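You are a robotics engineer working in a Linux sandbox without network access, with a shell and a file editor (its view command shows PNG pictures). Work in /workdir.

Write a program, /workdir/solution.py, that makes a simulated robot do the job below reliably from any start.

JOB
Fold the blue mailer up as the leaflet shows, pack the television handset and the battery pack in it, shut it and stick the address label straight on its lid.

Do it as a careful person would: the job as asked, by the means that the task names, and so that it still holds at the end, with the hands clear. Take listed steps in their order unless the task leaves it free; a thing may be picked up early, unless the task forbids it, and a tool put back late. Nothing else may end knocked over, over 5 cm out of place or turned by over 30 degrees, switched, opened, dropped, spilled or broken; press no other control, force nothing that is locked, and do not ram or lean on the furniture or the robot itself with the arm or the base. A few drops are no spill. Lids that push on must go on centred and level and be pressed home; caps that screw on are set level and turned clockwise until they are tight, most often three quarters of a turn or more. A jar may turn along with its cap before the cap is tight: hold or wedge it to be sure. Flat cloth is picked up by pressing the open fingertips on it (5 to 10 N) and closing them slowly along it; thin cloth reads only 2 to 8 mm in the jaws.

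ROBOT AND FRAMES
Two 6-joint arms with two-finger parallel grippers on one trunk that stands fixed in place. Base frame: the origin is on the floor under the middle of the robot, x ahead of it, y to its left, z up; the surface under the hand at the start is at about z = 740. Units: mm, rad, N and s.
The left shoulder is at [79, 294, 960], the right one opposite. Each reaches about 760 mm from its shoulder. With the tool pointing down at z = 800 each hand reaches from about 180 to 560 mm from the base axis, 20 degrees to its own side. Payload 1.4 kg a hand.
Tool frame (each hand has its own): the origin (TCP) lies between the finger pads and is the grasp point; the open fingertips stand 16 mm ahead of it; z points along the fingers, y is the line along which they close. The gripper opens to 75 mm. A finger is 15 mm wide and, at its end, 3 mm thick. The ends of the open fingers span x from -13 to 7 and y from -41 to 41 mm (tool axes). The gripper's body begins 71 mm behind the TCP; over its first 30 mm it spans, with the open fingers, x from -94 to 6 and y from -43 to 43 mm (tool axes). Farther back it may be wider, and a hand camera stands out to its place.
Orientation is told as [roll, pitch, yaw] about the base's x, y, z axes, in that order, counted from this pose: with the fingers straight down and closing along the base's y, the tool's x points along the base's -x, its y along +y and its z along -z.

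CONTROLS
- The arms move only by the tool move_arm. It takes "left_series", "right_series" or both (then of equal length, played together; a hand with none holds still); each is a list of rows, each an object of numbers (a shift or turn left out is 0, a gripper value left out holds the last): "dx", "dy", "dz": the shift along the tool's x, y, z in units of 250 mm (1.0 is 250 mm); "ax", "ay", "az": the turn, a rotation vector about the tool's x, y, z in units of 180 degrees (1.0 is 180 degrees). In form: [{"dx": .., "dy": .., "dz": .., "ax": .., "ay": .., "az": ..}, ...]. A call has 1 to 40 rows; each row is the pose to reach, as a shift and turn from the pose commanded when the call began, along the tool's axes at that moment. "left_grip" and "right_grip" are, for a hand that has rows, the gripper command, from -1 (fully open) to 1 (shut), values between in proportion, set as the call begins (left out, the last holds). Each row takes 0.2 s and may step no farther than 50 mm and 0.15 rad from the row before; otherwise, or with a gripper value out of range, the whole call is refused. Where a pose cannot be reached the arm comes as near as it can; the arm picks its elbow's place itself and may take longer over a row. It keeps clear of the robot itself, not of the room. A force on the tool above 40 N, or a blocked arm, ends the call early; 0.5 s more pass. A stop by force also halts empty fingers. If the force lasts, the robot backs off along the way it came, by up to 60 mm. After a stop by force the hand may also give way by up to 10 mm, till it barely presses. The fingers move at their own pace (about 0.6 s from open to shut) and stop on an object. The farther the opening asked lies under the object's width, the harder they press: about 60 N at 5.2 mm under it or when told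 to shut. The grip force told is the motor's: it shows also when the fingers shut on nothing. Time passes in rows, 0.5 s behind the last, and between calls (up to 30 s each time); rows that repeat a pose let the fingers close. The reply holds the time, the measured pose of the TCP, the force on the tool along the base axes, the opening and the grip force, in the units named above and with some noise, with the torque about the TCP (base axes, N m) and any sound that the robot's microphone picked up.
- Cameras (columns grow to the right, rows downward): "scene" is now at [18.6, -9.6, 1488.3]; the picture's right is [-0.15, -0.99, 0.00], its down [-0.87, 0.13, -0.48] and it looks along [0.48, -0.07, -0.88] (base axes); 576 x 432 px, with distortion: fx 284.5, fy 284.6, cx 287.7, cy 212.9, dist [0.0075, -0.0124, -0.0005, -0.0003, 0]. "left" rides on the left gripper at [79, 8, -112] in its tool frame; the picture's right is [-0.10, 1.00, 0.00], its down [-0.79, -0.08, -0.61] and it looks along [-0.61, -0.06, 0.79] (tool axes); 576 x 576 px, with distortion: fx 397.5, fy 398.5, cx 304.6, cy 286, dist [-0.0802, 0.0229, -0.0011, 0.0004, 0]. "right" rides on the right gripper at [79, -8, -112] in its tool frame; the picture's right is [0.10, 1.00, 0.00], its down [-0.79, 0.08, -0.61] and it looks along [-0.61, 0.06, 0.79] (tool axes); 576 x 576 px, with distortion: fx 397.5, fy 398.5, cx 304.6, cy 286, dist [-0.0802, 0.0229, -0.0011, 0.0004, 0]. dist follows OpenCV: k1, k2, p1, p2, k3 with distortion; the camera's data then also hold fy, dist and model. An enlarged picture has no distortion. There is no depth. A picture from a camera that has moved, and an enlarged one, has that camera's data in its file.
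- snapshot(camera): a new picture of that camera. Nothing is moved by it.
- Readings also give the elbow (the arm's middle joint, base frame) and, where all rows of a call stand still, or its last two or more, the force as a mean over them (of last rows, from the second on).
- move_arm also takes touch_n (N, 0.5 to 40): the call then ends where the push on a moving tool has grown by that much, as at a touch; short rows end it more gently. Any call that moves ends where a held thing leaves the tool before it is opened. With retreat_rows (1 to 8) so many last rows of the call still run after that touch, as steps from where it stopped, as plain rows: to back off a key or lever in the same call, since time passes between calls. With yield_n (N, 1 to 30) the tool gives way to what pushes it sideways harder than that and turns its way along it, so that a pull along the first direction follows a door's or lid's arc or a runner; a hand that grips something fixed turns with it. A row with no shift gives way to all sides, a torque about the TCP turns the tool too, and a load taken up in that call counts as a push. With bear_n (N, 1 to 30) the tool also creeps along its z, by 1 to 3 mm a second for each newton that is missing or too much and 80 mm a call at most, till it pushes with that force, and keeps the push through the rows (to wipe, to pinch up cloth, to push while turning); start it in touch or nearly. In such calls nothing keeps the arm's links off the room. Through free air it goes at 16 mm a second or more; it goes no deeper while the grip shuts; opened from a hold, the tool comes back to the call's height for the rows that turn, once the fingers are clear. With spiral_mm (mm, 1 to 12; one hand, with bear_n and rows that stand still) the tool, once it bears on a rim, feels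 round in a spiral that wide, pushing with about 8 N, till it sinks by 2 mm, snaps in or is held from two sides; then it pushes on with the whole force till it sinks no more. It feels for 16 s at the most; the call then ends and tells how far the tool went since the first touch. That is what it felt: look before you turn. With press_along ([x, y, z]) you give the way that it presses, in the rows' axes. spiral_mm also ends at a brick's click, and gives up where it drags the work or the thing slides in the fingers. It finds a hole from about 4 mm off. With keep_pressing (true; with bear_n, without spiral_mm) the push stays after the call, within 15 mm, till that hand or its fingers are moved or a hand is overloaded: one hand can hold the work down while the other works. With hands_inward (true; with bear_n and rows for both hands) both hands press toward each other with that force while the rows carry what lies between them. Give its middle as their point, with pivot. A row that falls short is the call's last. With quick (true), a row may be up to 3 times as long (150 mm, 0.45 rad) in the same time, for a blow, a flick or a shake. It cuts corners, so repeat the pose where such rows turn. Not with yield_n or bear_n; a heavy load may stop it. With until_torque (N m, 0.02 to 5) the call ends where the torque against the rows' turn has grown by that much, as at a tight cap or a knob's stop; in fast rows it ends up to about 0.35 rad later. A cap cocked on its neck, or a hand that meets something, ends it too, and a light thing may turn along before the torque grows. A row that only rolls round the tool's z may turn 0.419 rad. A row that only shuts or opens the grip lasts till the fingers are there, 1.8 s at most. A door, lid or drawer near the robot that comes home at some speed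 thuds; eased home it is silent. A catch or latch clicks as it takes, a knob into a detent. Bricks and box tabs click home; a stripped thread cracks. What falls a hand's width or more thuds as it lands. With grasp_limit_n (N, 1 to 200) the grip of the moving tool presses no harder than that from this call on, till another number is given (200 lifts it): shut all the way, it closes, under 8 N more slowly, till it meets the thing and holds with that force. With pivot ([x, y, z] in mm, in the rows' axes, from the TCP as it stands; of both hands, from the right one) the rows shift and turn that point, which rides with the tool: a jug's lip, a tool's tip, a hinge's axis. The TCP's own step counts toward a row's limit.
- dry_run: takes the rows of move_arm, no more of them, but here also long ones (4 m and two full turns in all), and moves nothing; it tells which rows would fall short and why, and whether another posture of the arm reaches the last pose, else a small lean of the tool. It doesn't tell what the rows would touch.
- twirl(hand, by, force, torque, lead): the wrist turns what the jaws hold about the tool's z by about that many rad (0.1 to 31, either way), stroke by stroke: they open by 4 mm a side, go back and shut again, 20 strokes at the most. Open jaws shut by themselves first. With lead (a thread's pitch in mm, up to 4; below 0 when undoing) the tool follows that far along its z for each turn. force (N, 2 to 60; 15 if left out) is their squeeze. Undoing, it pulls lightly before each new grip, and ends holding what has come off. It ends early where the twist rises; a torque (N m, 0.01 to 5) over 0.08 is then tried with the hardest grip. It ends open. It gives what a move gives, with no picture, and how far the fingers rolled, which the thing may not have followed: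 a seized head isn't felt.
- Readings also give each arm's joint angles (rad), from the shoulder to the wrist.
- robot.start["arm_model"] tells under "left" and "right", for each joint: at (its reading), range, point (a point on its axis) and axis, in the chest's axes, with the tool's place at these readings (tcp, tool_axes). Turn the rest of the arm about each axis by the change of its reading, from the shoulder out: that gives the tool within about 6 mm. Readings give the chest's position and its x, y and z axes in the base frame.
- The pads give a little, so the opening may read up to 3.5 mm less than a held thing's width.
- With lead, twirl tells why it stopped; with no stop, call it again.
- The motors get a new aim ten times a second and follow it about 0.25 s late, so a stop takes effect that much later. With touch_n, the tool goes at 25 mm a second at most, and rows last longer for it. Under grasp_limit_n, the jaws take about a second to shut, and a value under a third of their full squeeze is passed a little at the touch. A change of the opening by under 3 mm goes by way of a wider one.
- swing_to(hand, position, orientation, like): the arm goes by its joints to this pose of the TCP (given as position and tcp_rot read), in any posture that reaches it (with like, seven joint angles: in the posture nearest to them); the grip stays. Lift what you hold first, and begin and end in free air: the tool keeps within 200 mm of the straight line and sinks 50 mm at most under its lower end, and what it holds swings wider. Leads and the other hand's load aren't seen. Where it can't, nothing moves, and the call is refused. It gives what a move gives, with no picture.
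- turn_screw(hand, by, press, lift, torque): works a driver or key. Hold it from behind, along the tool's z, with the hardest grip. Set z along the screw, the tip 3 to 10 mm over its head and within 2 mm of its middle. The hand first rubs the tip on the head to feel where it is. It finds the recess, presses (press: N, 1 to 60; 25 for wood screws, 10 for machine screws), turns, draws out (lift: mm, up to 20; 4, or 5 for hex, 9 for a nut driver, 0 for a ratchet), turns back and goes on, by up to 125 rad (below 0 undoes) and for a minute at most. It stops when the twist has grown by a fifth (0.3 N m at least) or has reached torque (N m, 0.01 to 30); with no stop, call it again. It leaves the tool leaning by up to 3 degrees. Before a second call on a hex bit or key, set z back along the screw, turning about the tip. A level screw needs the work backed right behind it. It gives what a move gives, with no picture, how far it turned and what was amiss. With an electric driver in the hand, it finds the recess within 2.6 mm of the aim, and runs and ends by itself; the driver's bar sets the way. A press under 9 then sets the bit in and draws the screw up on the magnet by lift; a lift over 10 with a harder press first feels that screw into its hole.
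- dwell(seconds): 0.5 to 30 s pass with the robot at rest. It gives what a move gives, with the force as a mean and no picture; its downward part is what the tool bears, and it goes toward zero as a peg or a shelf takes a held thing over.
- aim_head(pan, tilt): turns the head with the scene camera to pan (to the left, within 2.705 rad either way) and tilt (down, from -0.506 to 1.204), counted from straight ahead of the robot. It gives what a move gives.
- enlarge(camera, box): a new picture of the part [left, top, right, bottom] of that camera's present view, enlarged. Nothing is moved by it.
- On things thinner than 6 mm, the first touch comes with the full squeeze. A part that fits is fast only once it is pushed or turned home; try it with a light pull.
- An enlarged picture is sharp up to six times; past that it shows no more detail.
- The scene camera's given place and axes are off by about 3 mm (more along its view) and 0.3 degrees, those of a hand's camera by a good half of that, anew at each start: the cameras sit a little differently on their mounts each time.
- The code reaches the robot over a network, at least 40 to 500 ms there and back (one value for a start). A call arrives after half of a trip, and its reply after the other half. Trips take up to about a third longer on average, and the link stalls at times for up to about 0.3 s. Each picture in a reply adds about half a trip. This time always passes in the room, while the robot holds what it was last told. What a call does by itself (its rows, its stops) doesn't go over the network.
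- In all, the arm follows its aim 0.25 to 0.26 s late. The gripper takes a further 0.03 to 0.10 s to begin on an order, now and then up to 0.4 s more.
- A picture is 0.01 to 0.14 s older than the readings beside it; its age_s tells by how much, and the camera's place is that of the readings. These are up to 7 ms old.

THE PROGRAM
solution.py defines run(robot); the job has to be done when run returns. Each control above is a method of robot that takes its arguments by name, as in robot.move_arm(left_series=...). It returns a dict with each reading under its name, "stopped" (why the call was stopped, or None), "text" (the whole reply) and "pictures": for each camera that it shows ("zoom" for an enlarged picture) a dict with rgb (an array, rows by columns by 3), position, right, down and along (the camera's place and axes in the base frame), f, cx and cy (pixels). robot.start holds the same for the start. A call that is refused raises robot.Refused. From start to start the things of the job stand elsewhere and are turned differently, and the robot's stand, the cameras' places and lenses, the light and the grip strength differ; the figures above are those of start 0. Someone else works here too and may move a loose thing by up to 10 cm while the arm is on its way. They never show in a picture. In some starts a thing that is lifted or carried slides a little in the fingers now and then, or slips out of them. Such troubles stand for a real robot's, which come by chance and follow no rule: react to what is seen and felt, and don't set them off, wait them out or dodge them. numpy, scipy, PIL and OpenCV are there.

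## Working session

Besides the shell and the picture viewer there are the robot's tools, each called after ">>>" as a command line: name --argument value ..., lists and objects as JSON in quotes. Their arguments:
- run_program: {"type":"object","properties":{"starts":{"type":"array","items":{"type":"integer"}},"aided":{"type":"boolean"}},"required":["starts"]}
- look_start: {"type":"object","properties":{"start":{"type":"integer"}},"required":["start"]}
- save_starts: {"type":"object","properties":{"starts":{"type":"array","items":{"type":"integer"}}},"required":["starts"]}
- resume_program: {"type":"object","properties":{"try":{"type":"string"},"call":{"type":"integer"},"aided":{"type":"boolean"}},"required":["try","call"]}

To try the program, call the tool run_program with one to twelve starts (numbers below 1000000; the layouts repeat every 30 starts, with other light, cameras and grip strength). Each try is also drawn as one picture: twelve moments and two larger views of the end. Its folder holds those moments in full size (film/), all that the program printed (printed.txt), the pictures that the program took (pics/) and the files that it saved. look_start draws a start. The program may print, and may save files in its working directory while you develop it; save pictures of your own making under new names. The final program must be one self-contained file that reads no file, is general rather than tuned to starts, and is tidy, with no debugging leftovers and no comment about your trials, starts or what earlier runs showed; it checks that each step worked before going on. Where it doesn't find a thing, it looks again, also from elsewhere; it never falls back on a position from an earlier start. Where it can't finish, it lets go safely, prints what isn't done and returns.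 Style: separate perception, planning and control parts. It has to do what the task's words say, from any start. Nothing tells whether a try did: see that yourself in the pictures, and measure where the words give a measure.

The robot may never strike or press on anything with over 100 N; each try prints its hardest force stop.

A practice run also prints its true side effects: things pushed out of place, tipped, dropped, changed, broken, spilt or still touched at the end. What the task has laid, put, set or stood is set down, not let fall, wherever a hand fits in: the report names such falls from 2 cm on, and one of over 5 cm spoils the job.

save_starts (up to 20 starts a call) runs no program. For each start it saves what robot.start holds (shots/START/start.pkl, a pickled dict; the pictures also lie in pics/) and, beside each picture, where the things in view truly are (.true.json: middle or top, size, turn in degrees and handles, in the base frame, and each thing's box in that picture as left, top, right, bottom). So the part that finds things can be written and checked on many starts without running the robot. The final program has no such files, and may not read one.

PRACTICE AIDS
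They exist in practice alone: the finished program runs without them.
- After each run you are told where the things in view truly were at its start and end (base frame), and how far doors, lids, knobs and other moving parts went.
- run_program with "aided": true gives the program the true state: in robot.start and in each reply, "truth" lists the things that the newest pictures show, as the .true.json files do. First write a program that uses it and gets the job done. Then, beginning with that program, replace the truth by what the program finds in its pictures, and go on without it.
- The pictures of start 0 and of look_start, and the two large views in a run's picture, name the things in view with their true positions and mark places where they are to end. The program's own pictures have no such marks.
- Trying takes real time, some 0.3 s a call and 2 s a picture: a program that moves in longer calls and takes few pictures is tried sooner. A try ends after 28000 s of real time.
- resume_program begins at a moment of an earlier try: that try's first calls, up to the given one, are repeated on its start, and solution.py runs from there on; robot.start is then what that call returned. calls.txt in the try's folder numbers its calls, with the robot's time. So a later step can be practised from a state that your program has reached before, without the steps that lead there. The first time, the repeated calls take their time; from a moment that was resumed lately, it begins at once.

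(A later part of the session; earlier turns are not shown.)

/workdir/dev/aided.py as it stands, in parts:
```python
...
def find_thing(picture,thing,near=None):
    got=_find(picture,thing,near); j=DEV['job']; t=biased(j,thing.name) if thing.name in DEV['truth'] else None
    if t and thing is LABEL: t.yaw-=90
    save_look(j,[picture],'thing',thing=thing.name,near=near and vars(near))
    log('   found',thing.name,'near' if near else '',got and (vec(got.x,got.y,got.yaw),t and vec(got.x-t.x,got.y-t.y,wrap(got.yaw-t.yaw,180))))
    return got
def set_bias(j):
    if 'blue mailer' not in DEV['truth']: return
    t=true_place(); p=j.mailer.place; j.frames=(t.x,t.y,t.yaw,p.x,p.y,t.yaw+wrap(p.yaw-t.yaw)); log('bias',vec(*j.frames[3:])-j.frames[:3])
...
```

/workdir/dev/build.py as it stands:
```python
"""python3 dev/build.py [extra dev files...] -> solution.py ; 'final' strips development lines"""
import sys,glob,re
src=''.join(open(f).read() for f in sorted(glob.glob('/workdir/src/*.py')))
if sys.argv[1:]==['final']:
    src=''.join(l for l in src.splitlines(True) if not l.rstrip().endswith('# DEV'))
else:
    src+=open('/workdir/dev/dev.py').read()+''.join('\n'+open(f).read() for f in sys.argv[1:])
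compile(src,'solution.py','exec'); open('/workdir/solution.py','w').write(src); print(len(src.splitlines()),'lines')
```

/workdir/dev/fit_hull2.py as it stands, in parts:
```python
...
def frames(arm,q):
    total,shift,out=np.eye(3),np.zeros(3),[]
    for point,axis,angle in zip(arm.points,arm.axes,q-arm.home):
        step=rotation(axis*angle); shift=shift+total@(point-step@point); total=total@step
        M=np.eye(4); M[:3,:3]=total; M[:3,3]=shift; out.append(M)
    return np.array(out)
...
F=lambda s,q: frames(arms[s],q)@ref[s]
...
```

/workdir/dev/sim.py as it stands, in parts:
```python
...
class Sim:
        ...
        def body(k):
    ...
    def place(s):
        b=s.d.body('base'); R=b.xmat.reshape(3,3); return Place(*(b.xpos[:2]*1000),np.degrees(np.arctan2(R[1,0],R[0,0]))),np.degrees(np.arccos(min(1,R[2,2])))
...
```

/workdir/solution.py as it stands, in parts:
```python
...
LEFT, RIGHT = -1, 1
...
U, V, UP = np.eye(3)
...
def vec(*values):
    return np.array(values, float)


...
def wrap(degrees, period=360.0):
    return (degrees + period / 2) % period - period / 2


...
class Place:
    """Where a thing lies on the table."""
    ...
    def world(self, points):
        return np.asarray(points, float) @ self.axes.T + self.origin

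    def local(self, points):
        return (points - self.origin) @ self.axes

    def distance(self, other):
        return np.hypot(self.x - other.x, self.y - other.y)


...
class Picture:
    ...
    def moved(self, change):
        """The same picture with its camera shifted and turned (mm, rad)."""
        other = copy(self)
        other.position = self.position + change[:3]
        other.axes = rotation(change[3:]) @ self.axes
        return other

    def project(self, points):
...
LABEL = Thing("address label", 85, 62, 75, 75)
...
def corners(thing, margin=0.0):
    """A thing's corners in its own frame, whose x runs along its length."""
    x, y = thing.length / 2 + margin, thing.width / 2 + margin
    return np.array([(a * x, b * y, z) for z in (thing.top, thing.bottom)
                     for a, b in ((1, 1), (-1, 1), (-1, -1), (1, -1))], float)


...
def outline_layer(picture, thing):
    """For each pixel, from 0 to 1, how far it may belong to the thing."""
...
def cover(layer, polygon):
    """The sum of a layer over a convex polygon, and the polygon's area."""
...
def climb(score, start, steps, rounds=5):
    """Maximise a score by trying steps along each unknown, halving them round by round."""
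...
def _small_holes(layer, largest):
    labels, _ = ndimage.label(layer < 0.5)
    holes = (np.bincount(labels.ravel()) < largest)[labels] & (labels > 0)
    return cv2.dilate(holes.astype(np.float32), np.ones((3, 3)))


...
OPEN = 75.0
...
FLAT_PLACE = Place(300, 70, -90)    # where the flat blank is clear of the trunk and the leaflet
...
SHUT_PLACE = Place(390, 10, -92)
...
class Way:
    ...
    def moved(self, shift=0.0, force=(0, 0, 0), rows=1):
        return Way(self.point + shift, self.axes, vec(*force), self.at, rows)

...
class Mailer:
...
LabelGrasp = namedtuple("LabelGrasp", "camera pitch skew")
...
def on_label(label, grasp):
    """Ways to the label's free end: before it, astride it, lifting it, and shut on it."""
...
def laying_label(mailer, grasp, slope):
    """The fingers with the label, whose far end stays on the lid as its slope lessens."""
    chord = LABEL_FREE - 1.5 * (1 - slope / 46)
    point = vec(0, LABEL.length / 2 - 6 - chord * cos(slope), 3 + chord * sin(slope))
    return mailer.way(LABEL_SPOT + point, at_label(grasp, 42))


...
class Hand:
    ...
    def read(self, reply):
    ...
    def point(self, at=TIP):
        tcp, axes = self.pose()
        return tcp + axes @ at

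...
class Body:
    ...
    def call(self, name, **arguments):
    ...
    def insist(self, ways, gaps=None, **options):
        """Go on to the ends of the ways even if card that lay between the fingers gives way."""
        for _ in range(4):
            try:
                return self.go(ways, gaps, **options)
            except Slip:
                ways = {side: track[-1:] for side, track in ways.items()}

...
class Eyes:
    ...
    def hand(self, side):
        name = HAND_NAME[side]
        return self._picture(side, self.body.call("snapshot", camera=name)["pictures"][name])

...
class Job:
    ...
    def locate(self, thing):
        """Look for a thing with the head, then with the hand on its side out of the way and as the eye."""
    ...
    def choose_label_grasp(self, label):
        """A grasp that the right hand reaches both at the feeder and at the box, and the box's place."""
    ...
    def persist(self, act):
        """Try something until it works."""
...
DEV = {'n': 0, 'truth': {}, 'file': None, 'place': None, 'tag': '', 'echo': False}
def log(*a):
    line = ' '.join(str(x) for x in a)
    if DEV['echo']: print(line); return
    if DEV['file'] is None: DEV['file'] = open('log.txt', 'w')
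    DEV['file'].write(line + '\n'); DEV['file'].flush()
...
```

```bash
cd /workdir; cat > dev/r16.py <<'EOF'
def rise(p,place):
    layer=outline_layer(p,LABEL); scale=p.focal[0]/np.linalg.norm(p.position-place.origin)
    layer=np.maximum(layer,_small_holes(layer,(45*scale)**2))
    ray=place.world(UP*75)-p.position; ray=ray/ray[2]
    def score(q):
        inner,outer=(cover(layer,p.project(Place(*q[:3]).world(corners(LABEL,m))+q[3]*ray)) for m in (0,7))
        return (1.5*inner-0.5*outer)@(1,-0.5)
    q=climb(score,[place.x,place.y,place.yaw,0],np.diag([2.,2,2,4]))[0]
    return Place(*q[:3]),q[3]*ray
def variant(L):
    key=f'{round(L.x/60)}_{round(L.y/60)}'
    if L.distance(Place(327,-414,0))<25: key,opts='a',[('old',(1,58,0)),('new',(1,58,0)),('new',(1,42,50)),('new',(1,42,42)),('old',(1,58,0)),('new',(1,50,34))]
    elif L.distance(Place(296,-366,0))<25: key,opts='b',[('new',None),('old',None),('new',None)]
    else: return 'new',None
    for i,o in enumerate(opts):
        try: os.close(os.open(f'/tmp/var_{key}{i}',os.O_CREAT|os.O_EXCL)); return o
        except FileExistsError: pass
    return opts[0]
@guarded
def run(robot):
    DEV.update(quiet=('scene','hand','park','bear','calibrate','reach','lift_off','locate','slide','take','let_go','lay_aside'),plan=True)
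    j=Job(robot); DEV['job']=j; j.body.call("aim_head", pan=0.0, tilt=1.07)
    j.persist(partial(j.survey, first_stations)); j.persist(j.clear_table); j.persist(partial(j.square_up, FLAT_PLACE)); j.persist(partial(j.survey, working_stations)); set_bias(j)
    L=j.locate(LABEL); kind,g=variant(L); g=LabelGrasp(*g) if g else j.choose_label_grasp(L)[0]
    log('VARIANT',kind,g); DEV['quiet']=None
    j.go({RIGHT: [on_label(L, g)[0].moved(UP * 50)]}, {RIGHT: OPEN}, step=45, free=True)
    p=j.eyes.hand(RIGHT); L=find_thing(p,LABEL,L); L2,shift=rise(p,L); log('rise',shift)
    DEV['place']=replace(L,yaw=L.yaw+90); ims=[p.raw['rgb']]
    def shot(n):
        p=j.eyes.hand(RIGHT); ims.append(p.raw['rgb']); t=DEV['truth']['address label']; h=j.hands[RIGHT]
        log('  SHOT',n,DEV['place'].local(h.point()).round(1),'label',t['centre'],t['yaw'],t['tilt'],t['foot_top_z'])
    def go(*a,**k):
        try: j.go(*a,**k)
        except Setback as e: log('STOP',e)
    if kind=='old':
        before, astride, lifting, shut = on_label(L, g)
        go({RIGHT: [before.moved(UP * 40), before]}, {RIGHT: 40}, step=45, free=True)
        go({RIGHT: [astride.moved(rows=3)]}, step=12); shot('astride')
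        go({RIGHT: [lifting.moved(rows=2)]}, {RIGHT: 22}); shot('lifting')
        go({RIGHT: [shut.moved(rows=5)]}, {RIGHT: 0}, grasp_limit_n=200); shot('shut')
    else:
        shut=on_label(L2,g)[3].moved(shift); F=DEV['place'].axes
        astride=shut.moved(F@vec(0,-3,-9)); before=astride.moved(F@vec(0,-28,24))
        go({RIGHT: [before.moved(UP * 40), before]}, {RIGHT: 44}, step=45, free=True)
        go({RIGHT: [astride.moved(F@vec(0,-12,0)),astride.moved(rows=3)]}, step=12); shot('astride')
        go({RIGHT: [shut.moved(rows=3)]}); go({},{RIGHT: 22}); shot('lifting')
        go({RIGHT: [shut.moved(rows=5)]}, {RIGHT: 0}, grasp_limit_n=200); shot('shut')
    j.body.insist({RIGHT: [shut.moved(L.axes @ vec(24, 0, 75))]}, {RIGHT: 0}, step=7); shot('up')
    above=laying_label(Mailer(j.choose_label_grasp(L)[1] if g.camera<0 else SHUT_PLACE,{}),g,46)
    j.go({RIGHT: [above.moved(UP * 45), above.moved(UP * 22)]}, free=True); shot('over')
    t=DEV['truth']['address label']; h=j.hands[RIGHT]; T,E=Place(*j.frames[:3]),Place(*j.frames[3:])
    P=j.choose_label_grasp(L)[1] if g.camera<0 else SHUT_PLACE
    log('HELD',(E.world(T.local(vec(*t['centre'])))-h.point())@P.axes,wrap(t['yaw']-P.yaw,180),t['tilt'])
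    cv2.imwrite('strip.png',np.hstack(ims)[...,::-1])
EOF
rm -f /tmp/var_*; python3 dev/build.py dev/aided.py dev/r16.py; python3 -c "exec(open('solution.py').read())"
```

```text
2752 lines
```

>>> run_program --starts '[14,44,74,104,134,164,3,33,63,38,46,41]' --aided true

```text
start 14: the program ran to its end; ended at 123 s after 89 calls; force stops 0; side effects: order label is still touched; picture: runs/087_start14/film.png
truly, at the start (base frame, mm): blue mailer middle [372.0, -99.0, 741.0], turned -68.0 degrees; television handset middle [350.0, 249.0, 749.0], turned -118.0 degrees; blue mailer inside top [375.0, -98.0, 743.0], turned -68.0 degrees; battery pack middle [458.0, 133.0, 748.0], turned -131.0 degrees; address label middle [327.0, -414.0, 815.0], turned -104.0 degrees; blue mailer right front ear middle [339.0, -240.0, 741.0], turned to -0.0 degrees (shut 90.0, open 0.0); blue mailer right outer wall middle [420.0, -219.0, 741.0], turned to -0.0 degrees (shut 90.0, open 0.0); blue mailer front wall middle [294.0, -131.0, 741.0], turned to 0.0 degrees (shut 90.0, open 0.0); blue mailer left inner wall middle [298.0, 83.0, 741.0], turned to 0.0 degrees (shut 90.0, open 0.0); blue mailer right wall top middle [433.0, -250.0, 741.0], turned to 0.0 degrees (shut 90.0, open 0.0); blue mailer left wall top middle [311.0, 52.0, 741.0], turned to 0.0 degrees (shut 90.0, open 0.0); blue mailer right inner wall middle [445.0, -281.0, 741.0], turned to 0.0 degrees (shut 90.0, open 0.0); blue mailer left outer wall middle [324.0, 20.0, 741.0], turned to -0.0 degrees (shut 90.0, open 0.0); label feeder middle [366.0, -424.0, 777.0], turned -104.0 degrees; blue mailer left front ear middle [250.0, -20.0, 741.0], turned to -0.0 degrees (shut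 90.0, open 0.0); blue mailer right back ear middle [493.0, -178.0, 741.0], turned to 0.0 degrees (shut 90.0, open 0.0)
truly, at the end (base frame, mm): blue mailer middle [313.0, 65.0, 742.0], turned -90.0 degrees; television handset middle [351.0, 372.0, 749.0], turned 180.0 degrees; blue mailer inside top [317.0, 65.0, 743.0], turned -90.0 degrees; battery pack middle [489.0, 370.0, 748.0], turned 180.0 degrees; address label middle [297.0, -408.0, 882.0], turned -104.0 degrees; label feeder middle [366.0, -424.0, 777.0], turned -104.0 degrees; blue mailer left inner wall middle [311.0, 261.0, 742.0], turned to -0.0 degrees (shut 90.0, open 0.0); blue mailer left wall top middle [311.0, 228.0, 742.0], turned to 0.5 degrees (shut 90.0, open 0.0); blue mailer left outer wall middle [312.0, 194.0, 741.0], turned to -0.0 degrees (shut 90.0, open 0.0); blue mailer left front ear middle [228.0, 183.0, 742.0], turned to 0.0 degrees (shut 90.0, open 0.0); blue mailer right inner wall middle [314.0, -131.0, 742.0], turned to -0.0 degrees (shut 90.0, open 0.0); blue mailer left back ear middle [395.0, 184.0, 742.0], turned to 0.1 degrees (shut 90.0, open 0.0); blue mailer right wall top middle [314.0, -98.0, 742.0], turned to 0.4 degrees (shut 90.0, open 0.0); blue mailer right outer wall middle [314.0, -64.0, 741.0], turned to -0.0 degrees (shut 90.0, open 0.0); blue mailer left lid wing middle [479.0, 176.0, 742.0], turned to 0.1 degrees (shut 90.0, open 0.0); blue mailer front wall middle [228.0, 64.0, 742.0], turned to 0.1 degrees (shut 90.0, open 0.0)
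truly, parts that move: blue mailer right front ear turns from 90 (shut) to 0 (open) degrees: -0 at the start, -0 to 0.1 on the way, 0.1 at the end; blue mailer right outer wall turns from 90 (shut) to 0 (open) degrees: -0 at the start, -0 to -0 on the way, -0 at the end; blue mailer front wall turns from 90 (shut) to 0 (open) degrees: 0 at the start, 0 to 0.1 on the way, 0.1 at the end; blue mailer left inner wall turns from 90 (shut) to 0 (open) degrees: 0 at the start, 0 to 0 on the way, -0 at the end; blue mailer right wall top turns from 90 (shut) to 0 (open) degrees: 0 at the start, 0 to 0.4 on the way, 0.4 at the end; blue mailer left wall top turns from 90 (shut) to 0 (open) degrees: 0 at the start, 0 to 0.6 on the way, 0.5 at the end; blue mailer right inner wall turns from 90 (shut) to 0 (open) degrees: 0 at the start, 0 to 0 on the way, -0 at the end; blue mailer left outer wall turns from 90 (shut) to 0 (open) degrees: -0 at the start, -0.1 to -0 on the way, -0 at the end
EXC Setback('the right hand does not reach [371. -39. 898.]')

start 44: the program ran to its end; ended at 135 s after 93 calls; force stops 1, the hardest at 40 N; side effects: order label is still touched; picture: runs/087_start44/film.png
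truly, at the start (base frame, mm): blue mailer middle [372.0, -99.0, 741.0], turned -68.0 degrees; television handset middle [350.0, 249.0, 749.0], turned -118.0 degrees; blue mailer inside top [375.0, -98.0, 743.0], turned -68.0 degrees; battery pack middle [458.0, 133.0, 748.0], turned -131.0 degrees; address label middle [327.0, -414.0, 815.0], turned -104.0 degrees; blue mailer left inner wall middle [298.0, 83.0, 741.0], turned to 0.0 degrees (shut 90.0, open 0.0); blue mailer left wall top middle [311.0, 52.0, 741.0], turned to 0.0 degrees (shut 90.0, open 0.0); blue mailer left outer wall middle [324.0, 20.0, 741.0], turned to -0.0 degrees (shut 90.0, open 0.0); blue mailer left front ear middle [250.0, -20.0, 741.0], turned to -0.0 degrees (shut 90.0, open 0.0); blue mailer right front ear middle [339.0, -240.0, 741.0], turned to -0.0 degrees (shut 90.0, open 0.0); blue mailer left back ear middle [404.0, 42.0, 741.0], turned to 0.0 degrees (shut 90.0, open 0.0); blue mailer right outer wall middle [420.0, -219.0, 741.0], turned to -0.0 degrees (shut 90.0, open 0.0); blue mailer front wall middle [294.0, -131.0, 741.0], turned to 0.0 degrees (shut 90.0, open 0.0); blue mailer right wall top middle [433.0, -250.0, 741.0], turned to 0.0 degrees (shut 90.0, open 0.0); blue mailer right inner wall middle [445.0, -281.0, 741.0], turned to 0.0 degrees (shut 90.0, open 0.0); label feeder middle [366.0, -424.0, 777.0], turned -104.0 degrees
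truly, at the end (base frame, mm): blue mailer middle [312.0, 66.0, 742.0], turned -89.0 degrees; television handset middle [352.0, 371.0, 749.0], turned 179.0 degrees; blue mailer inside top [316.0, 66.0, 743.0], turned -89.0 degrees; battery pack middle [489.0, 370.0, 748.0], turned 180.0 degrees; address label middle [413.0, -13.0, 844.0], turned -93.0 degrees; blue mailer right back ear middle [397.0, -51.0, 742.0], turned to 0.1 degrees (shut 90.0, open 0.0); blue mailer right outer wall middle [315.0, -63.0, 742.0], turned to 0.0 degrees (shut 90.0, open 0.0); blue mailer back wall middle [396.0, 68.0, 742.0], turned to 0.0 degrees (shut 90.0, open 0.0); blue mailer right wall top middle [315.0, -97.0, 742.0], turned to 0.6 degrees (shut 90.0, open 0.0); blue mailer right lid wing middle [482.0, -40.0, 742.0], turned to 0.1 degrees (shut 90.0, open 0.0); blue mailer lid middle [479.0, 70.0, 742.0], turned to -0.0 degrees (shut 90.0, open 0.0); blue mailer right inner wall middle [316.0, -130.0, 742.0], turned to -0.0 degrees (shut 90.0, open 0.0); blue mailer right front ear middle [231.0, -55.0, 742.0], turned to 0.2 degrees (shut 90.0, open 0.0); blue mailer front wall middle [227.0, 64.0, 742.0], turned to 0.1 degrees (shut 90.0, open 0.0); blue mailer tuck flap middle [558.0, 71.0, 742.0], turned to 0.0 degrees (shut 90.0, open 0.0); blue mailer left back ear middle [392.0, 186.0, 742.0], turned to 0.1 degrees (shut 90.0, open 0.0)
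truly, parts that move: blue mailer left inner wall turns from 90 (shut) to 0 (open) degrees: 0 at the start, 0 to 0 on the way, -0 at the end; blue mailer left wall top turns from 90 (shut) to 0 (open) degrees: 0 at the start, 0 to 0.5 on the way, 0.5 at the end; blue mailer left outer wall turns from 90 (shut) to 0 (open) degrees: -0 at the start, -0.1 to -0 on the way, -0 at the end; blue mailer left front ear turns from 90 (shut) to 0 (open) degrees: -0 at the start, -0 to 0.1 on the way, 0.1 at the end; blue mailer right front ear turns from 90 (shut) to 0 (open) degrees: -0 at the start, -0 to 0.2 on the way, 0.2 at the end; blue mailer left back ear turns from 90 (shut) to 0 (open) degrees: 0 at the start, 0 to 0.1 on the way, 0.1 at the end; blue mailer right outer wall turns from 90 (shut) to 0 (open) degrees: -0 at the start, -0.1 to -0 on the way, 0 at the end; blue mailer front wall turns from 90 (shut) to 0 (open) degrees: 0 at the start, 0 to 0.1 on the way, 0.1 at the end

start 74: the program ran to its end; ended at 145 s after 94 calls; force stops 0; side effects: order label is still touched; picture: runs/087_start74/film.png
truly, at the start (base frame, mm): blue mailer middle [372.0, -99.0, 741.0], turned -68.0 degrees; television handset middle [350.0, 249.0, 749.0], turned -118.0 degrees; blue mailer inside top [375.0, -98.0, 743.0], turned -68.0 degrees; battery pack middle [458.0, 133.0, 748.0], turned -131.0 degrees; address label middle [327.0, -414.0, 815.0], turned -104.0 degrees; blue mailer right front ear middle [339.0, -240.0, 741.0], turned to -0.0 degrees (shut 90.0, open 0.0); blue mailer right outer wall middle [420.0, -219.0, 741.0], turned to -0.0 degrees (shut 90.0, open 0.0); blue mailer front wall middle [294.0, -131.0, 741.0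], turned to 0.0 degrees (shut 90.0, open 0.0); blue mailer right wall top middle [433.0, -250.0, 741.0], turned to 0.0 degrees (shut 90.0, open 0.0); blue mailer left inner wall middle [298.0, 83.0, 741.0], turned to 0.0 degrees (shut 90.0, open 0.0); blue mailer left wall top middle [311.0, 52.0, 741.0], turned to 0.0 degrees (shut 90.0, open 0.0); blue mailer right inner wall middle [445.0, -281.0, 741.0], turned to 0.0 degrees (shut 90.0, open 0.0); blue mailer left outer wall middle [324.0, 20.0, 741.0], turned to -0.0 degrees (shut 90.0, open 0.0); label feeder middle [366.0, -424.0, 777.0], turned -104.0 degrees; blue mailer left back ear middle [404.0, 42.0, 741.0], turned to 0.0 degrees (shut 90.0, open 0.0); blue mailer right back ear middle [493.0, -178.0, 741.0], turned to 0.0 degrees (shut 90.0, open 0.0)
truly, at the end (base frame, mm): blue mailer middle [317.0, 64.0, 742.0], turned -87.0 degrees; television handset middle [350.0, 378.0, 749.0], turned 180.0 degrees; blue mailer inside top [321.0, 65.0, 743.0], turned -87.0 degrees; battery pack middle [491.0, 371.0, 748.0], turned 180.0 degrees; address label middle [418.0, -1.0, 843.0], turned -94.0 degrees; blue mailer right back ear middle [406.0, -50.0, 742.0], turned to 0.1 degrees (shut 90.0, open 0.0); blue mailer back wall middle [401.0, 69.0, 741.0], turned to 0.0 degrees (shut 90.0, open 0.0); blue mailer right outer wall middle [324.0, -64.0, 741.0], turned to -0.0 degrees (shut 90.0, open 0.0); blue mailer right lid wing middle [490.0, -36.0, 742.0], turned to 0.1 degrees (shut 90.0, open 0.0); blue mailer lid middle [484.0, 73.0, 742.0], turned to 0.0 degrees (shut 90.0, open 0.0); blue mailer right wall top middle [326.0, -98.0, 742.0], turned to 0.5 degrees (shut 90.0, open 0.0); blue mailer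 right inner wall middle [327.0, -131.0, 742.0], turned to 0.0 degrees (shut 90.0, open 0.0); blue mailer right front ear middle [240.0, -58.0, 742.0], turned to 0.1 degrees (shut 90.0, open 0.0); blue mailer front wall middle [233.0, 60.0, 742.0], turned to 0.1 degrees (shut 90.0, open 0.0); blue mailer left back ear middle [394.0, 187.0, 742.0], turned to 0.1 degrees (shut 90.0, open 0.0); blue mailer tuck flap middle [563.0, 78.0, 742.0], turned to -0.0 degrees (shut 90.0, open 0.0)
truly, parts that move: blue mailer right front ear turns from 90 (shut) to 0 (open) degrees: -0 at the start, -0 to 0.1 on the way, 0.1 at the end; blue mailer right outer wall turns from 90 (shut) to 0 (open) degrees: -0 at the start, -0.1 to -0 on the way, -0 at the end; blue mailer front wall turns from 90 (shut) to 0 (open) degrees: 0 at the start, 0 to 0.1 on the way, 0.1 at the end; blue mailer right wall top turns from 90 (shut) to 0 (open) degrees: 0 at the start, 0 to 0.5 on the way, 0.5 at the end; blue mailer left inner wall turns from 90 (shut) to 0 (open) degrees: 0 at the start, 0 to 0.1 on the way, 0.1 at the end; blue mailer left wall top turns from 90 (shut) to 0 (open) degrees: 0 at the start, 0 to 0.4 on the way, 0.4 at the end; blue mailer right inner wall turns from 90 (shut) to 0 (open) degrees: 0 at the start, 0 to 0 on the way, 0 at the end; blue mailer left outer wall turns from 90 (shut) to 0 (open) degrees: -0 at the start, -0 to -0 on the way, -0 at the end

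start 104: the program ran to its end; ended at 148 s after 93 calls; force stops 1, the hardest at 40 N; side effects: order label is still touched; picture: runs/087_start104/film.png
truly, at the start (base frame, mm): blue mailer middle [372.0, -99.0, 741.0], turned -68.0 degrees; television handset middle [350.0, 249.0, 749.0], turned -118.0 degrees; blue mailer inside top [375.0, -98.0, 743.0], turned -68.0 degrees; battery pack middle [458.0, 133.0, 748.0], turned -131.0 degrees; address label middle [327.0, -414.0, 815.0], turned -104.0 degrees; blue mailer right front ear middle [339.0, -240.0, 741.0], turned to -0.0 degrees (shut 90.0, open 0.0); blue mailer right outer wall middle [420.0, -219.0, 741.0], turned to -0.0 degrees (shut 90.0, open 0.0); blue mailer right wall top middle [433.0, -250.0, 741.0], turned to 0.0 degrees (shut 90.0, open 0.0); blue mailer right inner wall middle [445.0, -281.0, 741.0], turned to 0.0 degrees (shut 90.0, open 0.0); blue mailer front wall middle [294.0, -131.0, 741.0], turned to 0.0 degrees (shut 90.0, open 0.0); label feeder middle [366.0, -424.0, 777.0], turned -104.0 degrees; blue mailer left inner wall middle [298.0, 83.0, 741.0], turned to 0.0 degrees (shut 90.0, open 0.0); blue mailer right back ear middle [493.0, -178.0, 741.0], turned to 0.0 degrees (shut 90.0, open 0.0); blue mailer left wall top middle [311.0, 52.0, 741.0], turned to 0.0 degrees (shut 90.0, open 0.0); blue mailer left outer wall middle [324.0, 20.0, 741.0], turned to -0.0 degrees (shut 90.0, open 0.0); blue mailer left front ear middle [250.0, -20.0, 741.0], turned to -0.0 degrees (shut 90.0, open 0.0)
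truly, at the end (base frame, mm): blue mailer middle [313.0, 60.0, 742.0], turned -88.0 degrees; television handset middle [350.0, 372.0, 749.0], turned 179.0 degrees; blue mailer inside top [317.0, 60.0, 743.0], turned -88.0 degrees; battery pack middle [488.0, 370.0, 748.0], turned 180.0 degrees; address label middle [413.0, -13.0, 845.0], turned -93.0 degrees; blue mailer right back ear middle [400.0, -56.0, 742.0], turned to 0.1 degrees (shut 90.0, open 0.0); blue mailer back wall middle [398.0, 63.0, 742.0], turned to 0.0 degrees (shut 90.0, open 0.0); blue mailer right outer wall middle [318.0, -69.0, 741.0], turned to -0.0 degrees (shut 90.0, open 0.0); blue mailer right wall top middle [319.0, -103.0, 742.0], turned to 0.5 degrees (shut 90.0, open 0.0); blue mailer right lid wing middle [485.0, -43.0, 742.0], turned to 0.1 degrees (shut 90.0, open 0.0); blue mailer lid middle [480.0, 66.0, 742.0], turned to -0.0 degrees (shut 90.0, open 0.0); blue mailer right inner wall middle [320.0, -136.0, 742.0], turned to -0.0 degrees (shut 90.0, open 0.0); blue mailer right front ear middle [234.0, -62.0, 742.0], turned to 0.1 degrees (shut 90.0, open 0.0); blue mailer front wall middle [229.0, 57.0, 742.0], turned to 0.1 degrees (shut 90.0, open 0.0); blue mailer left back ear middle [392.0, 181.0, 742.0], turned to 0.1 degrees (shut 90.0, open 0.0); blue mailer tuck flap middle [560.0, 69.0, 741.0], turned to -0.0 degrees (shut 90.0, open 0.0)
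truly, parts that move: blue mailer right front ear turns from 90 (shut) to 0 (open) degrees: -0 at the start, -0 to 0.1 on the way, 0.1 at the end; blue mailer right outer wall turns from 90 (shut) to 0 (open) degrees: -0 at the start, -0 to -0 on the way, -0 at the end; blue mailer right wall top turns from 90 (shut) to 0 (open) degrees: 0 at the start, 0 to 0.5 on the way, 0.5 at the end; blue mailer right inner wall turns from 90 (shut) to 0 (open) degrees: 0 at the start, 0 to 0 on the way, -0 at the end; blue mailer front wall turns from 90 (shut) to 0 (open) degrees: 0 at the start, 0 to 0.1 on the way, 0.1 at the end; blue mailer left inner wall turns from 90 (shut) to 0 (open) degrees: 0 at the start, 0 to 0 on the way, -0 at the end; blue mailer right back ear turns from 90 (shut) to 0 (open) degrees: 0 at the start, 0 to 0.1 on the way, 0.1 at the end; blue mailer left wall top turns from 90 (shut) to 0 (open) degrees: 0 at the start, 0 to 0.5 on the way, 0.5 at the end

start 134: the program ran to its end; ended at 142 s after 89 calls; force stops 0; side effects: order label is still touched; picture: runs/087_start134/film.png
truly, at the start (base frame, mm): blue mailer middle [372.0, -99.0, 741.0], turned -68.0 degrees; television handset middle [350.0, 249.0, 749.0], turned -118.0 degrees; blue mailer inside top [375.0, -98.0, 743.0], turned -68.0 degrees; battery pack middle [458.0, 133.0, 748.0], turned -131.0 degrees; address label middle [327.0, -414.0, 815.0], turned -104.0 degrees; blue mailer left inner wall middle [298.0, 83.0, 741.0], turned to 0.0 degrees (shut 90.0, open 0.0); blue mailer left wall top middle [311.0, 52.0, 741.0], turned to 0.0 degrees (shut 90.0, open 0.0); blue mailer right front ear middle [339.0, -240.0, 741.0], turned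 to -0.0 degrees (shut 90.0, open 0.0); blue mailer left outer wall middle [324.0, 20.0, 741.0], turned to -0.0 degrees (shut 90.0, open 0.0); blue mailer left front ear middle [250.0, -20.0, 741.0], turned to -0.0 degrees (shut 90.0, open 0.0); blue mailer right wall top middle [433.0, -250.0, 741.0], turned to 0.0 degrees (shut 90.0, open 0.0); blue mailer right outer wall middle [420.0, -219.0, 741.0], turned to -0.0 degrees (shut 90.0, open 0.0); blue mailer right inner wall middle [445.0, -281.0, 741.0], turned to 0.0 degrees (shut 90.0, open 0.0); label feeder middle [366.0, -424.0, 777.0], turned -104.0 degrees; blue mailer left back ear middle [404.0, 42.0, 741.0], turned to 0.0 degrees (shut 90.0, open 0.0); blue mailer front wall middle [294.0, -131.0, 741.0], turned to 0.0 degrees (shut 90.0, open 0.0)
truly, at the end (base frame, mm): blue mailer middle [312.0, 64.0, 742.0], turned -89.0 degrees; television handset middle [351.0, 372.0, 749.0], turned 180.0 degrees; blue mailer inside top [316.0, 64.0, 743.0], turned -89.0 degrees; battery pack middle [489.0, 368.0, 748.0], turned 180.0 degrees; address label middle [297.0, -408.0, 884.0], turned -104.0 degrees; label feeder middle [366.0, -424.0, 777.0], turned -104.0 degrees; blue mailer left inner wall middle [309.0, 260.0, 742.0], turned to -0.0 degrees (shut 90.0, open 0.0); blue mailer left wall top middle [309.0, 227.0, 742.0], turned to 0.6 degrees (shut 90.0, open 0.0); blue mailer left outer wall middle [310.0, 193.0, 741.0], turned to -0.0 degrees (shut 90.0, open 0.0); blue mailer left front ear middle [227.0, 181.0, 742.0], turned to 0.0 degrees (shut 90.0, open 0.0); blue mailer right inner wall middle [316.0, -132.0, 742.0], turned to -0.0 degrees (shut 90.0, open 0.0); blue mailer left back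 ear middle [393.0, 184.0, 742.0], turned to 0.0 degrees (shut 90.0, open 0.0); blue mailer right wall top middle [315.0, -99.0, 742.0], turned to 0.6 degrees (shut 90.0, open 0.0); blue mailer right outer wall middle [315.0, -65.0, 741.0], turned to -0.0 degrees (shut 90.0, open 0.0); blue mailer left lid wing middle [478.0, 177.0, 742.0], turned to 0.1 degrees (shut 90.0, open 0.0); blue mailer front wall middle [228.0, 63.0, 742.0], turned to 0.1 degrees (shut 90.0, open 0.0)
truly, parts that move: blue mailer left inner wall turns from 90 (shut) to 0 (open) degrees: 0 at the start, 0 to 0 on the way, -0 at the end; blue mailer left wall top turns from 90 (shut) to 0 (open) degrees: 0 at the start, 0 to 0.6 on the way, 0.6 at the end; blue mailer right front ear turns from 90 (shut) to 0 (open) degrees: -0 at the start, -0 to 0.1 on the way, 0.1 at the end; blue mailer left outer wall turns from 90 (shut) to 0 (open) degrees: -0 at the start, -0.1 to -0 on the way, -0 at the end; blue mailer left front ear turns from 90 (shut) to 0 (open) degrees: -0 at the start, -0 to -0 on the way, 0 at the end; blue mailer right wall top turns from 90 (shut) to 0 (open) degrees: 0 at the start, 0 to 0.6 on the way, 0.6 at the end; blue mailer right outer wall turns from 90 (shut) to 0 (open) degrees: -0 at the start, -0.1 to -0 on the way, -0 at the end; blue mailer right inner wall turns from 90 (shut) to 0 (open) degrees: 0 at the start, 0 to 0 on the way, -0 at the end
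EXC Setback('the right hand does not reach [355. -95. 898.]')

start 164: the program ran to its end; ended at 156 s after 92 calls; force stops 0; side effects: order label is still touched; picture: runs/087_start164/film.png
truly, at the start (base frame, mm): blue mailer middle [372.0, -99.0, 741.0], turned -68.0 degrees; television handset middle [350.0, 249.0, 749.0], turned -118.0 degrees; blue mailer inside top [375.0, -98.0, 743.0], turned -68.0 degrees; battery pack middle [458.0, 133.0, 748.0], turned -131.0 degrees; address label middle [327.0, -414.0, 815.0], turned -104.0 degrees; blue mailer right front ear middle [339.0, -240.0, 741.0], turned to -0.0 degrees (shut 90.0, open 0.0); blue mailer right outer wall middle [420.0, -219.0, 741.0], turned to -0.0 degrees (shut 90.0, open 0.0); blue mailer front wall middle [294.0, -131.0, 741.0], turned to 0.0 degrees (shut 90.0, open 0.0); blue mailer right wall top middle [433.0, -250.0, 741.0], turned to 0.0 degrees (shut 90.0, open 0.0); blue mailer left inner wall middle [298.0, 83.0, 741.0], turned to 0.0 degrees (shut 90.0, open 0.0); blue mailer left wall top middle [311.0, 52.0, 741.0], turned to 0.0 degrees (shut 90.0, open 0.0); blue mailer right inner wall middle [445.0, -281.0, 741.0], turned to 0.0 degrees (shut 90.0, open 0.0); blue mailer left outer wall middle [324.0, 20.0, 741.0], turned to -0.0 degrees (shut 90.0, open 0.0); blue mailer right back ear middle [493.0, -178.0, 741.0], turned to 0.0 degrees (shut 90.0, open 0.0); blue mailer left front ear middle [250.0, -20.0, 741.0], turned to -0.0 degrees (shut 90.0, open 0.0); blue mailer back wall middle [450.0, -67.0, 741.0], turned to -0.0 degrees (shut 90.0, open 0.0)
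truly, at the end (base frame, mm): blue mailer middle [311.0, 65.0, 742.0], turned -89.0 degrees; television handset middle [349.0, 370.0, 749.0], turned 179.0 degrees; blue mailer inside top [315.0, 65.0, 743.0], turned -89.0 degrees; battery pack middle [487.0, 372.0, 748.0], turned 180.0 degrees; address label middle [411.0, -13.0, 847.0], turned -93.0 degrees; blue mailer right back ear middle [396.0, -53.0, 742.0], turned to 0.1 degrees (shut 90.0, open 0.0); blue mailer back wall middle [396.0, 66.0, 741.0], turned to 0.0 degrees (shut 90.0, open 0.0); blue mailer right outer wall middle [313.0, -64.0, 741.0], turned to -0.0 degrees (shut 90.0, open 0.0); blue mailer right lid wing middle [480.0, -42.0, 742.0], turned to 0.1 degrees (shut 90.0, open 0.0); blue mailer right wall top middle [313.0, -98.0, 742.0], turned to 0.4 degrees (shut 90.0, open 0.0); blue mailer lid middle [478.0, 67.0, 742.0], turned to 0.0 degrees (shut 90.0, open 0.0); blue mailer right inner wall middle [314.0, -131.0, 742.0], turned to 0.0 degrees (shut 90.0, open 0.0); blue mailer right front ear middle [229.0, -55.0, 742.0], turned to 0.1 degrees (shut 90.0, open 0.0); blue mailer front wall middle [227.0, 64.0, 742.0], turned to 0.1 degrees (shut 90.0, open 0.0); blue mailer tuck flap middle [558.0, 68.0, 742.0], turned to 0.0 degrees (shut 90.0, open 0.0); blue mailer left back ear middle [392.0, 185.0, 742.0], turned to 0.1 degrees (shut 90.0, open 0.0)
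truly, parts that move: blue mailer right front ear turns from 90 (shut) to 0 (open) degrees: -0 at the start, -0 to 0.1 on the way, 0.1 at the end; blue mailer right outer wall turns from 90 (shut) to 0 (open) degrees: -0 at the start, -0 to -0 on the way, -0 at the end; blue mailer front wall turns from 90 (shut) to 0 (open) degrees: 0 at the start, 0 to 0.1 on the way, 0.1 at the end; blue mailer right wall top turns from 90 (shut) to 0 (open) degrees: 0 at the start, 0 to 0.4 on the way, 0.4 at the end; blue mailer left inner wall turns from 90 (shut) to 0 (open) degrees: 0 at the start, 0 to 0 on the way, -0 at the end; blue mailer left wall top turns from 90 (shut) to 0 (open) degrees: 0 at the start, 0 to 0.6 on the way, 0.6 at the end; blue mailer right inner wall turns from 90 (shut) to 0 (open) degrees: 0 at the start, 0 to 0 on the way, 0 at the end; blue mailer left outer wall turns from 90 (shut) to 0 (open) degrees: -0 at the start, -0.1 to -0 on the way, -0 at the end

start 3: the program ran to its end; ended at 155 s after 113 calls; force stops 0; side effects: order label is still touched; picture: runs/087_start3/film.png
truly, at the start (base frame, mm): blue mailer middle [293.0, -43.0, 741.0], turned -99.0 degrees; television handset middle [328.0, 278.0, 749.0], turned 74.0 degrees; blue mailer inside top [297.0, -44.0, 743.0], turned -99.0 degrees; battery pack middle [427.0, 212.0, 748.0], turned -49.0 degrees; address label middle [296.0, -366.0, 815.0], turned -75.0 degrees; blue mailer right outer wall middle [272.0, -171.0, 741.0], turned to -0.0 degrees (shut 90.0, open 0.0); blue mailer right back ear middle [356.0, -174.0, 741.0], turned to 0.0 degrees (shut 90.0, open 0.0); blue mailer right wall top middle [267.0, -204.0, 741.0], turned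 to 0.0 degrees (shut 90.0, open 0.0); blue mailer left wall top middle [320.0, 117.0, 741.0], turned to 0.0 degrees (shut 90.0, open 0.0); blue mailer left outer wall middle [314.0, 84.0, 741.0], turned to -0.0 degrees (shut 90.0, open 0.0); blue mailer left inner wall middle [325.0, 150.0, 741.0], turned to 0.0 degrees (shut 90.0, open 0.0); blue mailer back wall middle [377.0, -57.0, 741.0], turned to -0.0 degrees (shut 90.0, open 0.0); blue mailer right inner wall middle [261.0, -237.0, 741.0], turned to 0.0 degrees (shut 90.0, open 0.0); blue mailer right front ear middle [192.0, -147.0, 741.0], turned to -0.0 degrees (shut 90.0, open 0.0); blue mailer left back ear middle [395.0, 60.0, 741.0], turned to 0.0 degrees (shut 90.0, open 0.0); blue mailer left front ear middle [231.0, 87.0, 741.0], turned to -0.0 degrees (shut 90.0, open 0.0)
truly, at the end (base frame, mm): blue mailer middle [303.0, 64.0, 742.0], turned -91.0 degrees; television handset middle [341.0, 372.0, 749.0], turned 0.0 degrees; blue mailer inside top [307.0, 63.0, 743.0], turned -91.0 degrees; battery pack middle [481.0, 377.0, 748.0], turned 0.0 degrees; address label middle [416.0, -39.0, 845.0], turned -75.0 degrees; blue mailer right back ear middle [383.0, -57.0, 742.0], turned to 0.1 degrees (shut 90.0, open 0.0); blue mailer right outer wall middle [300.0, -65.0, 741.0], turned to -0.0 degrees (shut 90.0, open 0.0); blue mailer right lid wing middle [468.0, -50.0, 742.0], turned to 0.0 degrees (shut 90.0, open 0.0); blue mailer right wall top middle [299.0, -99.0, 742.0], turned to 0.6 degrees (shut 90.0, open 0.0); blue mailer back wall middle [387.0, 61.0, 742.0], turned to 0.0 degrees (shut 90.0, open 0.0); blue mailer right inner wall middle [298.0, -133.0, 742.0], turned to -0.0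 degrees (shut 90.0, open 0.0); blue mailer lid middle [470.0, 59.0, 742.0], turned to -0.0 degrees (shut 90.0, open 0.0); blue mailer right front ear middle [217.0, -53.0, 742.0], turned to 0.1 degrees (shut 90.0, open 0.0); blue mailer front wall middle [219.0, 66.0, 742.0], turned to 0.2 degrees (shut 90.0, open 0.0); blue mailer tuck flap middle [549.0, 58.0, 742.0], turned to -0.0 degrees (shut 90.0, open 0.0); blue mailer left back ear middle [389.0, 180.0, 742.0], turned to 0.0 degrees (shut 90.0, open 0.0)
truly, parts that move: blue mailer right outer wall turns from 90 (shut) to 0 (open) degrees: -0 at the start, -0.1 to -0 on the way, -0 at the end; blue mailer right back ear turns from 90 (shut) to 0 (open) degrees: 0 at the start, 0 to 0.1 on the way, 0.1 at the end; blue mailer right wall top turns from 90 (shut) to 0 (open) degrees: 0 at the start, 0 to 0.6 on the way, 0.6 at the end; blue mailer left wall top turns from 90 (shut) to 0 (open) degrees: 0 at the start, 0 to 0.6 on the way, 0.6 at the end; blue mailer left outer wall turns from 90 (shut) to 0 (open) degrees: -0 at the start, -0.1 to -0 on the way, -0 at the end; blue mailer left inner wall turns from 90 (shut) to 0 (open) degrees: 0 at the start, 0 to 0 on the way, -0 at the end; blue mailer back wall turns from 90 (shut) to 0 (open) degrees: -0 at the start, -0 to -0 on the way, 0 at the end; blue mailer right inner wall turns from 90 (shut) to 0 (open) degrees: 0 at the start, 0 to 0 on the way, -0 at the end
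Trying again: stopped in row 11 (left hand): the held thing left the tool; the commanded pose is now the measured one.

start 33: the program ran to its end; ended at 135 s after 93 calls; force stops 0; side effects: order label is still touched; picture: runs/087_start33/film.png
truly, at the start (base frame, mm): blue mailer middle [293.0, -43.0, 741.0], turned -99.0 degrees; television handset middle [328.0, 278.0, 749.0], turned 74.0 degrees; blue mailer inside top [297.0, -44.0, 743.0], turned -99.0 degrees; battery pack middle [427.0, 212.0, 748.0], turned -49.0 degrees; address label middle [296.0, -366.0, 815.0], turned -75.0 degrees; blue mailer left inner wall middle [325.0, 150.0, 741.0], turned to 0.0 degrees (shut 90.0, open 0.0); blue mailer left wall top middle [320.0, 117.0, 741.0], turned to 0.0 degrees (shut 90.0, open 0.0); blue mailer left outer wall middle [314.0, 84.0, 741.0], turned to -0.0 degrees (shut 90.0, open 0.0); blue mailer left front ear middle [231.0, 87.0, 741.0], turned to -0.0 degrees (shut 90.0, open 0.0); blue mailer left back ear middle [395.0, 60.0, 741.0], turned to 0.0 degrees (shut 90.0, open 0.0); blue mailer front wall middle [210.0, -30.0, 741.0], turned to 0.0 degrees (shut 90.0, open 0.0); blue mailer right outer wall middle [272.0, -171.0, 741.0], turned to -0.0 degrees (shut 90.0, open 0.0); blue mailer right front ear middle [192.0, -147.0, 741.0], turned to -0.0 degrees (shut 90.0, open 0.0); blue mailer right wall top middle [267.0, -204.0, 741.0], turned to 0.0 degrees (shut 90.0, open 0.0); blue mailer back wall middle [377.0, -57.0, 741.0], turned to -0.0 degrees (shut 90.0, open 0.0); blue mailer right back ear middle [356.0, -174.0, 741.0], turned to 0.0 degrees (shut 90.0, open 0.0)
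truly, at the end (base frame, mm): blue mailer middle [305.0, 63.0, 742.0], turned -92.0 degrees; television handset middle [342.0, 376.0, 749.0], turned 0.0 degrees; blue mailer inside top [309.0, 63.0, 743.0], turned -92.0 degrees; battery pack middle [481.0, 376.0, 748.0], turned 1.0 degrees; address label middle [416.0, -33.0, 854.0], turned -75.0 degrees; blue mailer right back ear middle [385.0, -58.0, 742.0], turned to 0.1 degrees (shut 90.0, open 0.0); blue mailer right outer wall middle [302.0, -66.0, 741.0], turned to -0.0 degrees (shut 90.0, open 0.0); blue mailer right lid wing middle [470.0, -51.0, 742.0], turned to 0.0 degrees (shut 90.0, open 0.0); blue mailer right wall top middle [301.0, -100.0, 742.0], turned to 0.5 degrees (shut 90.0, open 0.0); blue mailer back wall middle [390.0, 61.0, 742.0], turned to 0.0 degrees (shut 90.0, open 0.0); blue mailer right inner wall middle [300.0, -133.0, 742.0], turned to -0.0 degrees (shut 90.0, open 0.0); blue mailer lid middle [473.0, 59.0, 742.0], turned to -0.0 degrees (shut 90.0, open 0.0); blue mailer right front ear middle [219.0, -53.0, 742.0], turned to 0.1 degrees (shut 90.0, open 0.0); blue mailer tuck flap middle [552.0, 56.0, 742.0], turned to 0.0 degrees (shut 90.0, open 0.0); blue mailer front wall middle [221.0, 65.0, 742.0], turned to 0.2 degrees (shut 90.0, open 0.0); blue mailer left back ear middle [391.0, 179.0, 742.0], turned to 0.1 degrees (shut 90.0, open 0.0)
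truly, parts that move: blue mailer left inner wall turns from 90 (shut) to 0 (open) degrees: 0 at the start, 0 to 0 on the way, -0 at the end; blue mailer left wall top turns from 90 (shut) to 0 (open) degrees: 0 at the start, 0 to 0.6 on the way, 0.6 at the end; blue mailer left outer wall turns from 90 (shut) to 0 (open) degrees: -0 at the start, -0.1 to -0 on the way, -0 at the end; blue mailer left front ear turns from 90 (shut) to 0 (open) degrees: -0 at the start, -0 to -0 on the way, 0 at the end; blue mailer left back ear turns from 90 (shut) to 0 (open) degrees: 0 at the start, 0 to 0.1 on the way, 0.1 at the end; blue mailer front wall turns from 90 (shut) to 0 (open) degrees: 0 at the start, 0 to 0.2 on the way, 0.2 at the end; blue mailer right outer wall turns from 90 (shut) to 0 (open) degrees: -0 at the start, -0 to -0 on the way, -0 at the end; blue mailer right front ear turns from 90 (shut) to 0 (open) degrees: -0 at the start, -0 to 0.1 on the way, 0.1 at the end

start 63: the program ran to its end; ended at 134 s after 93 calls; force stops 0; side effects: order label is still touched; picture: runs/087_start63/film.png
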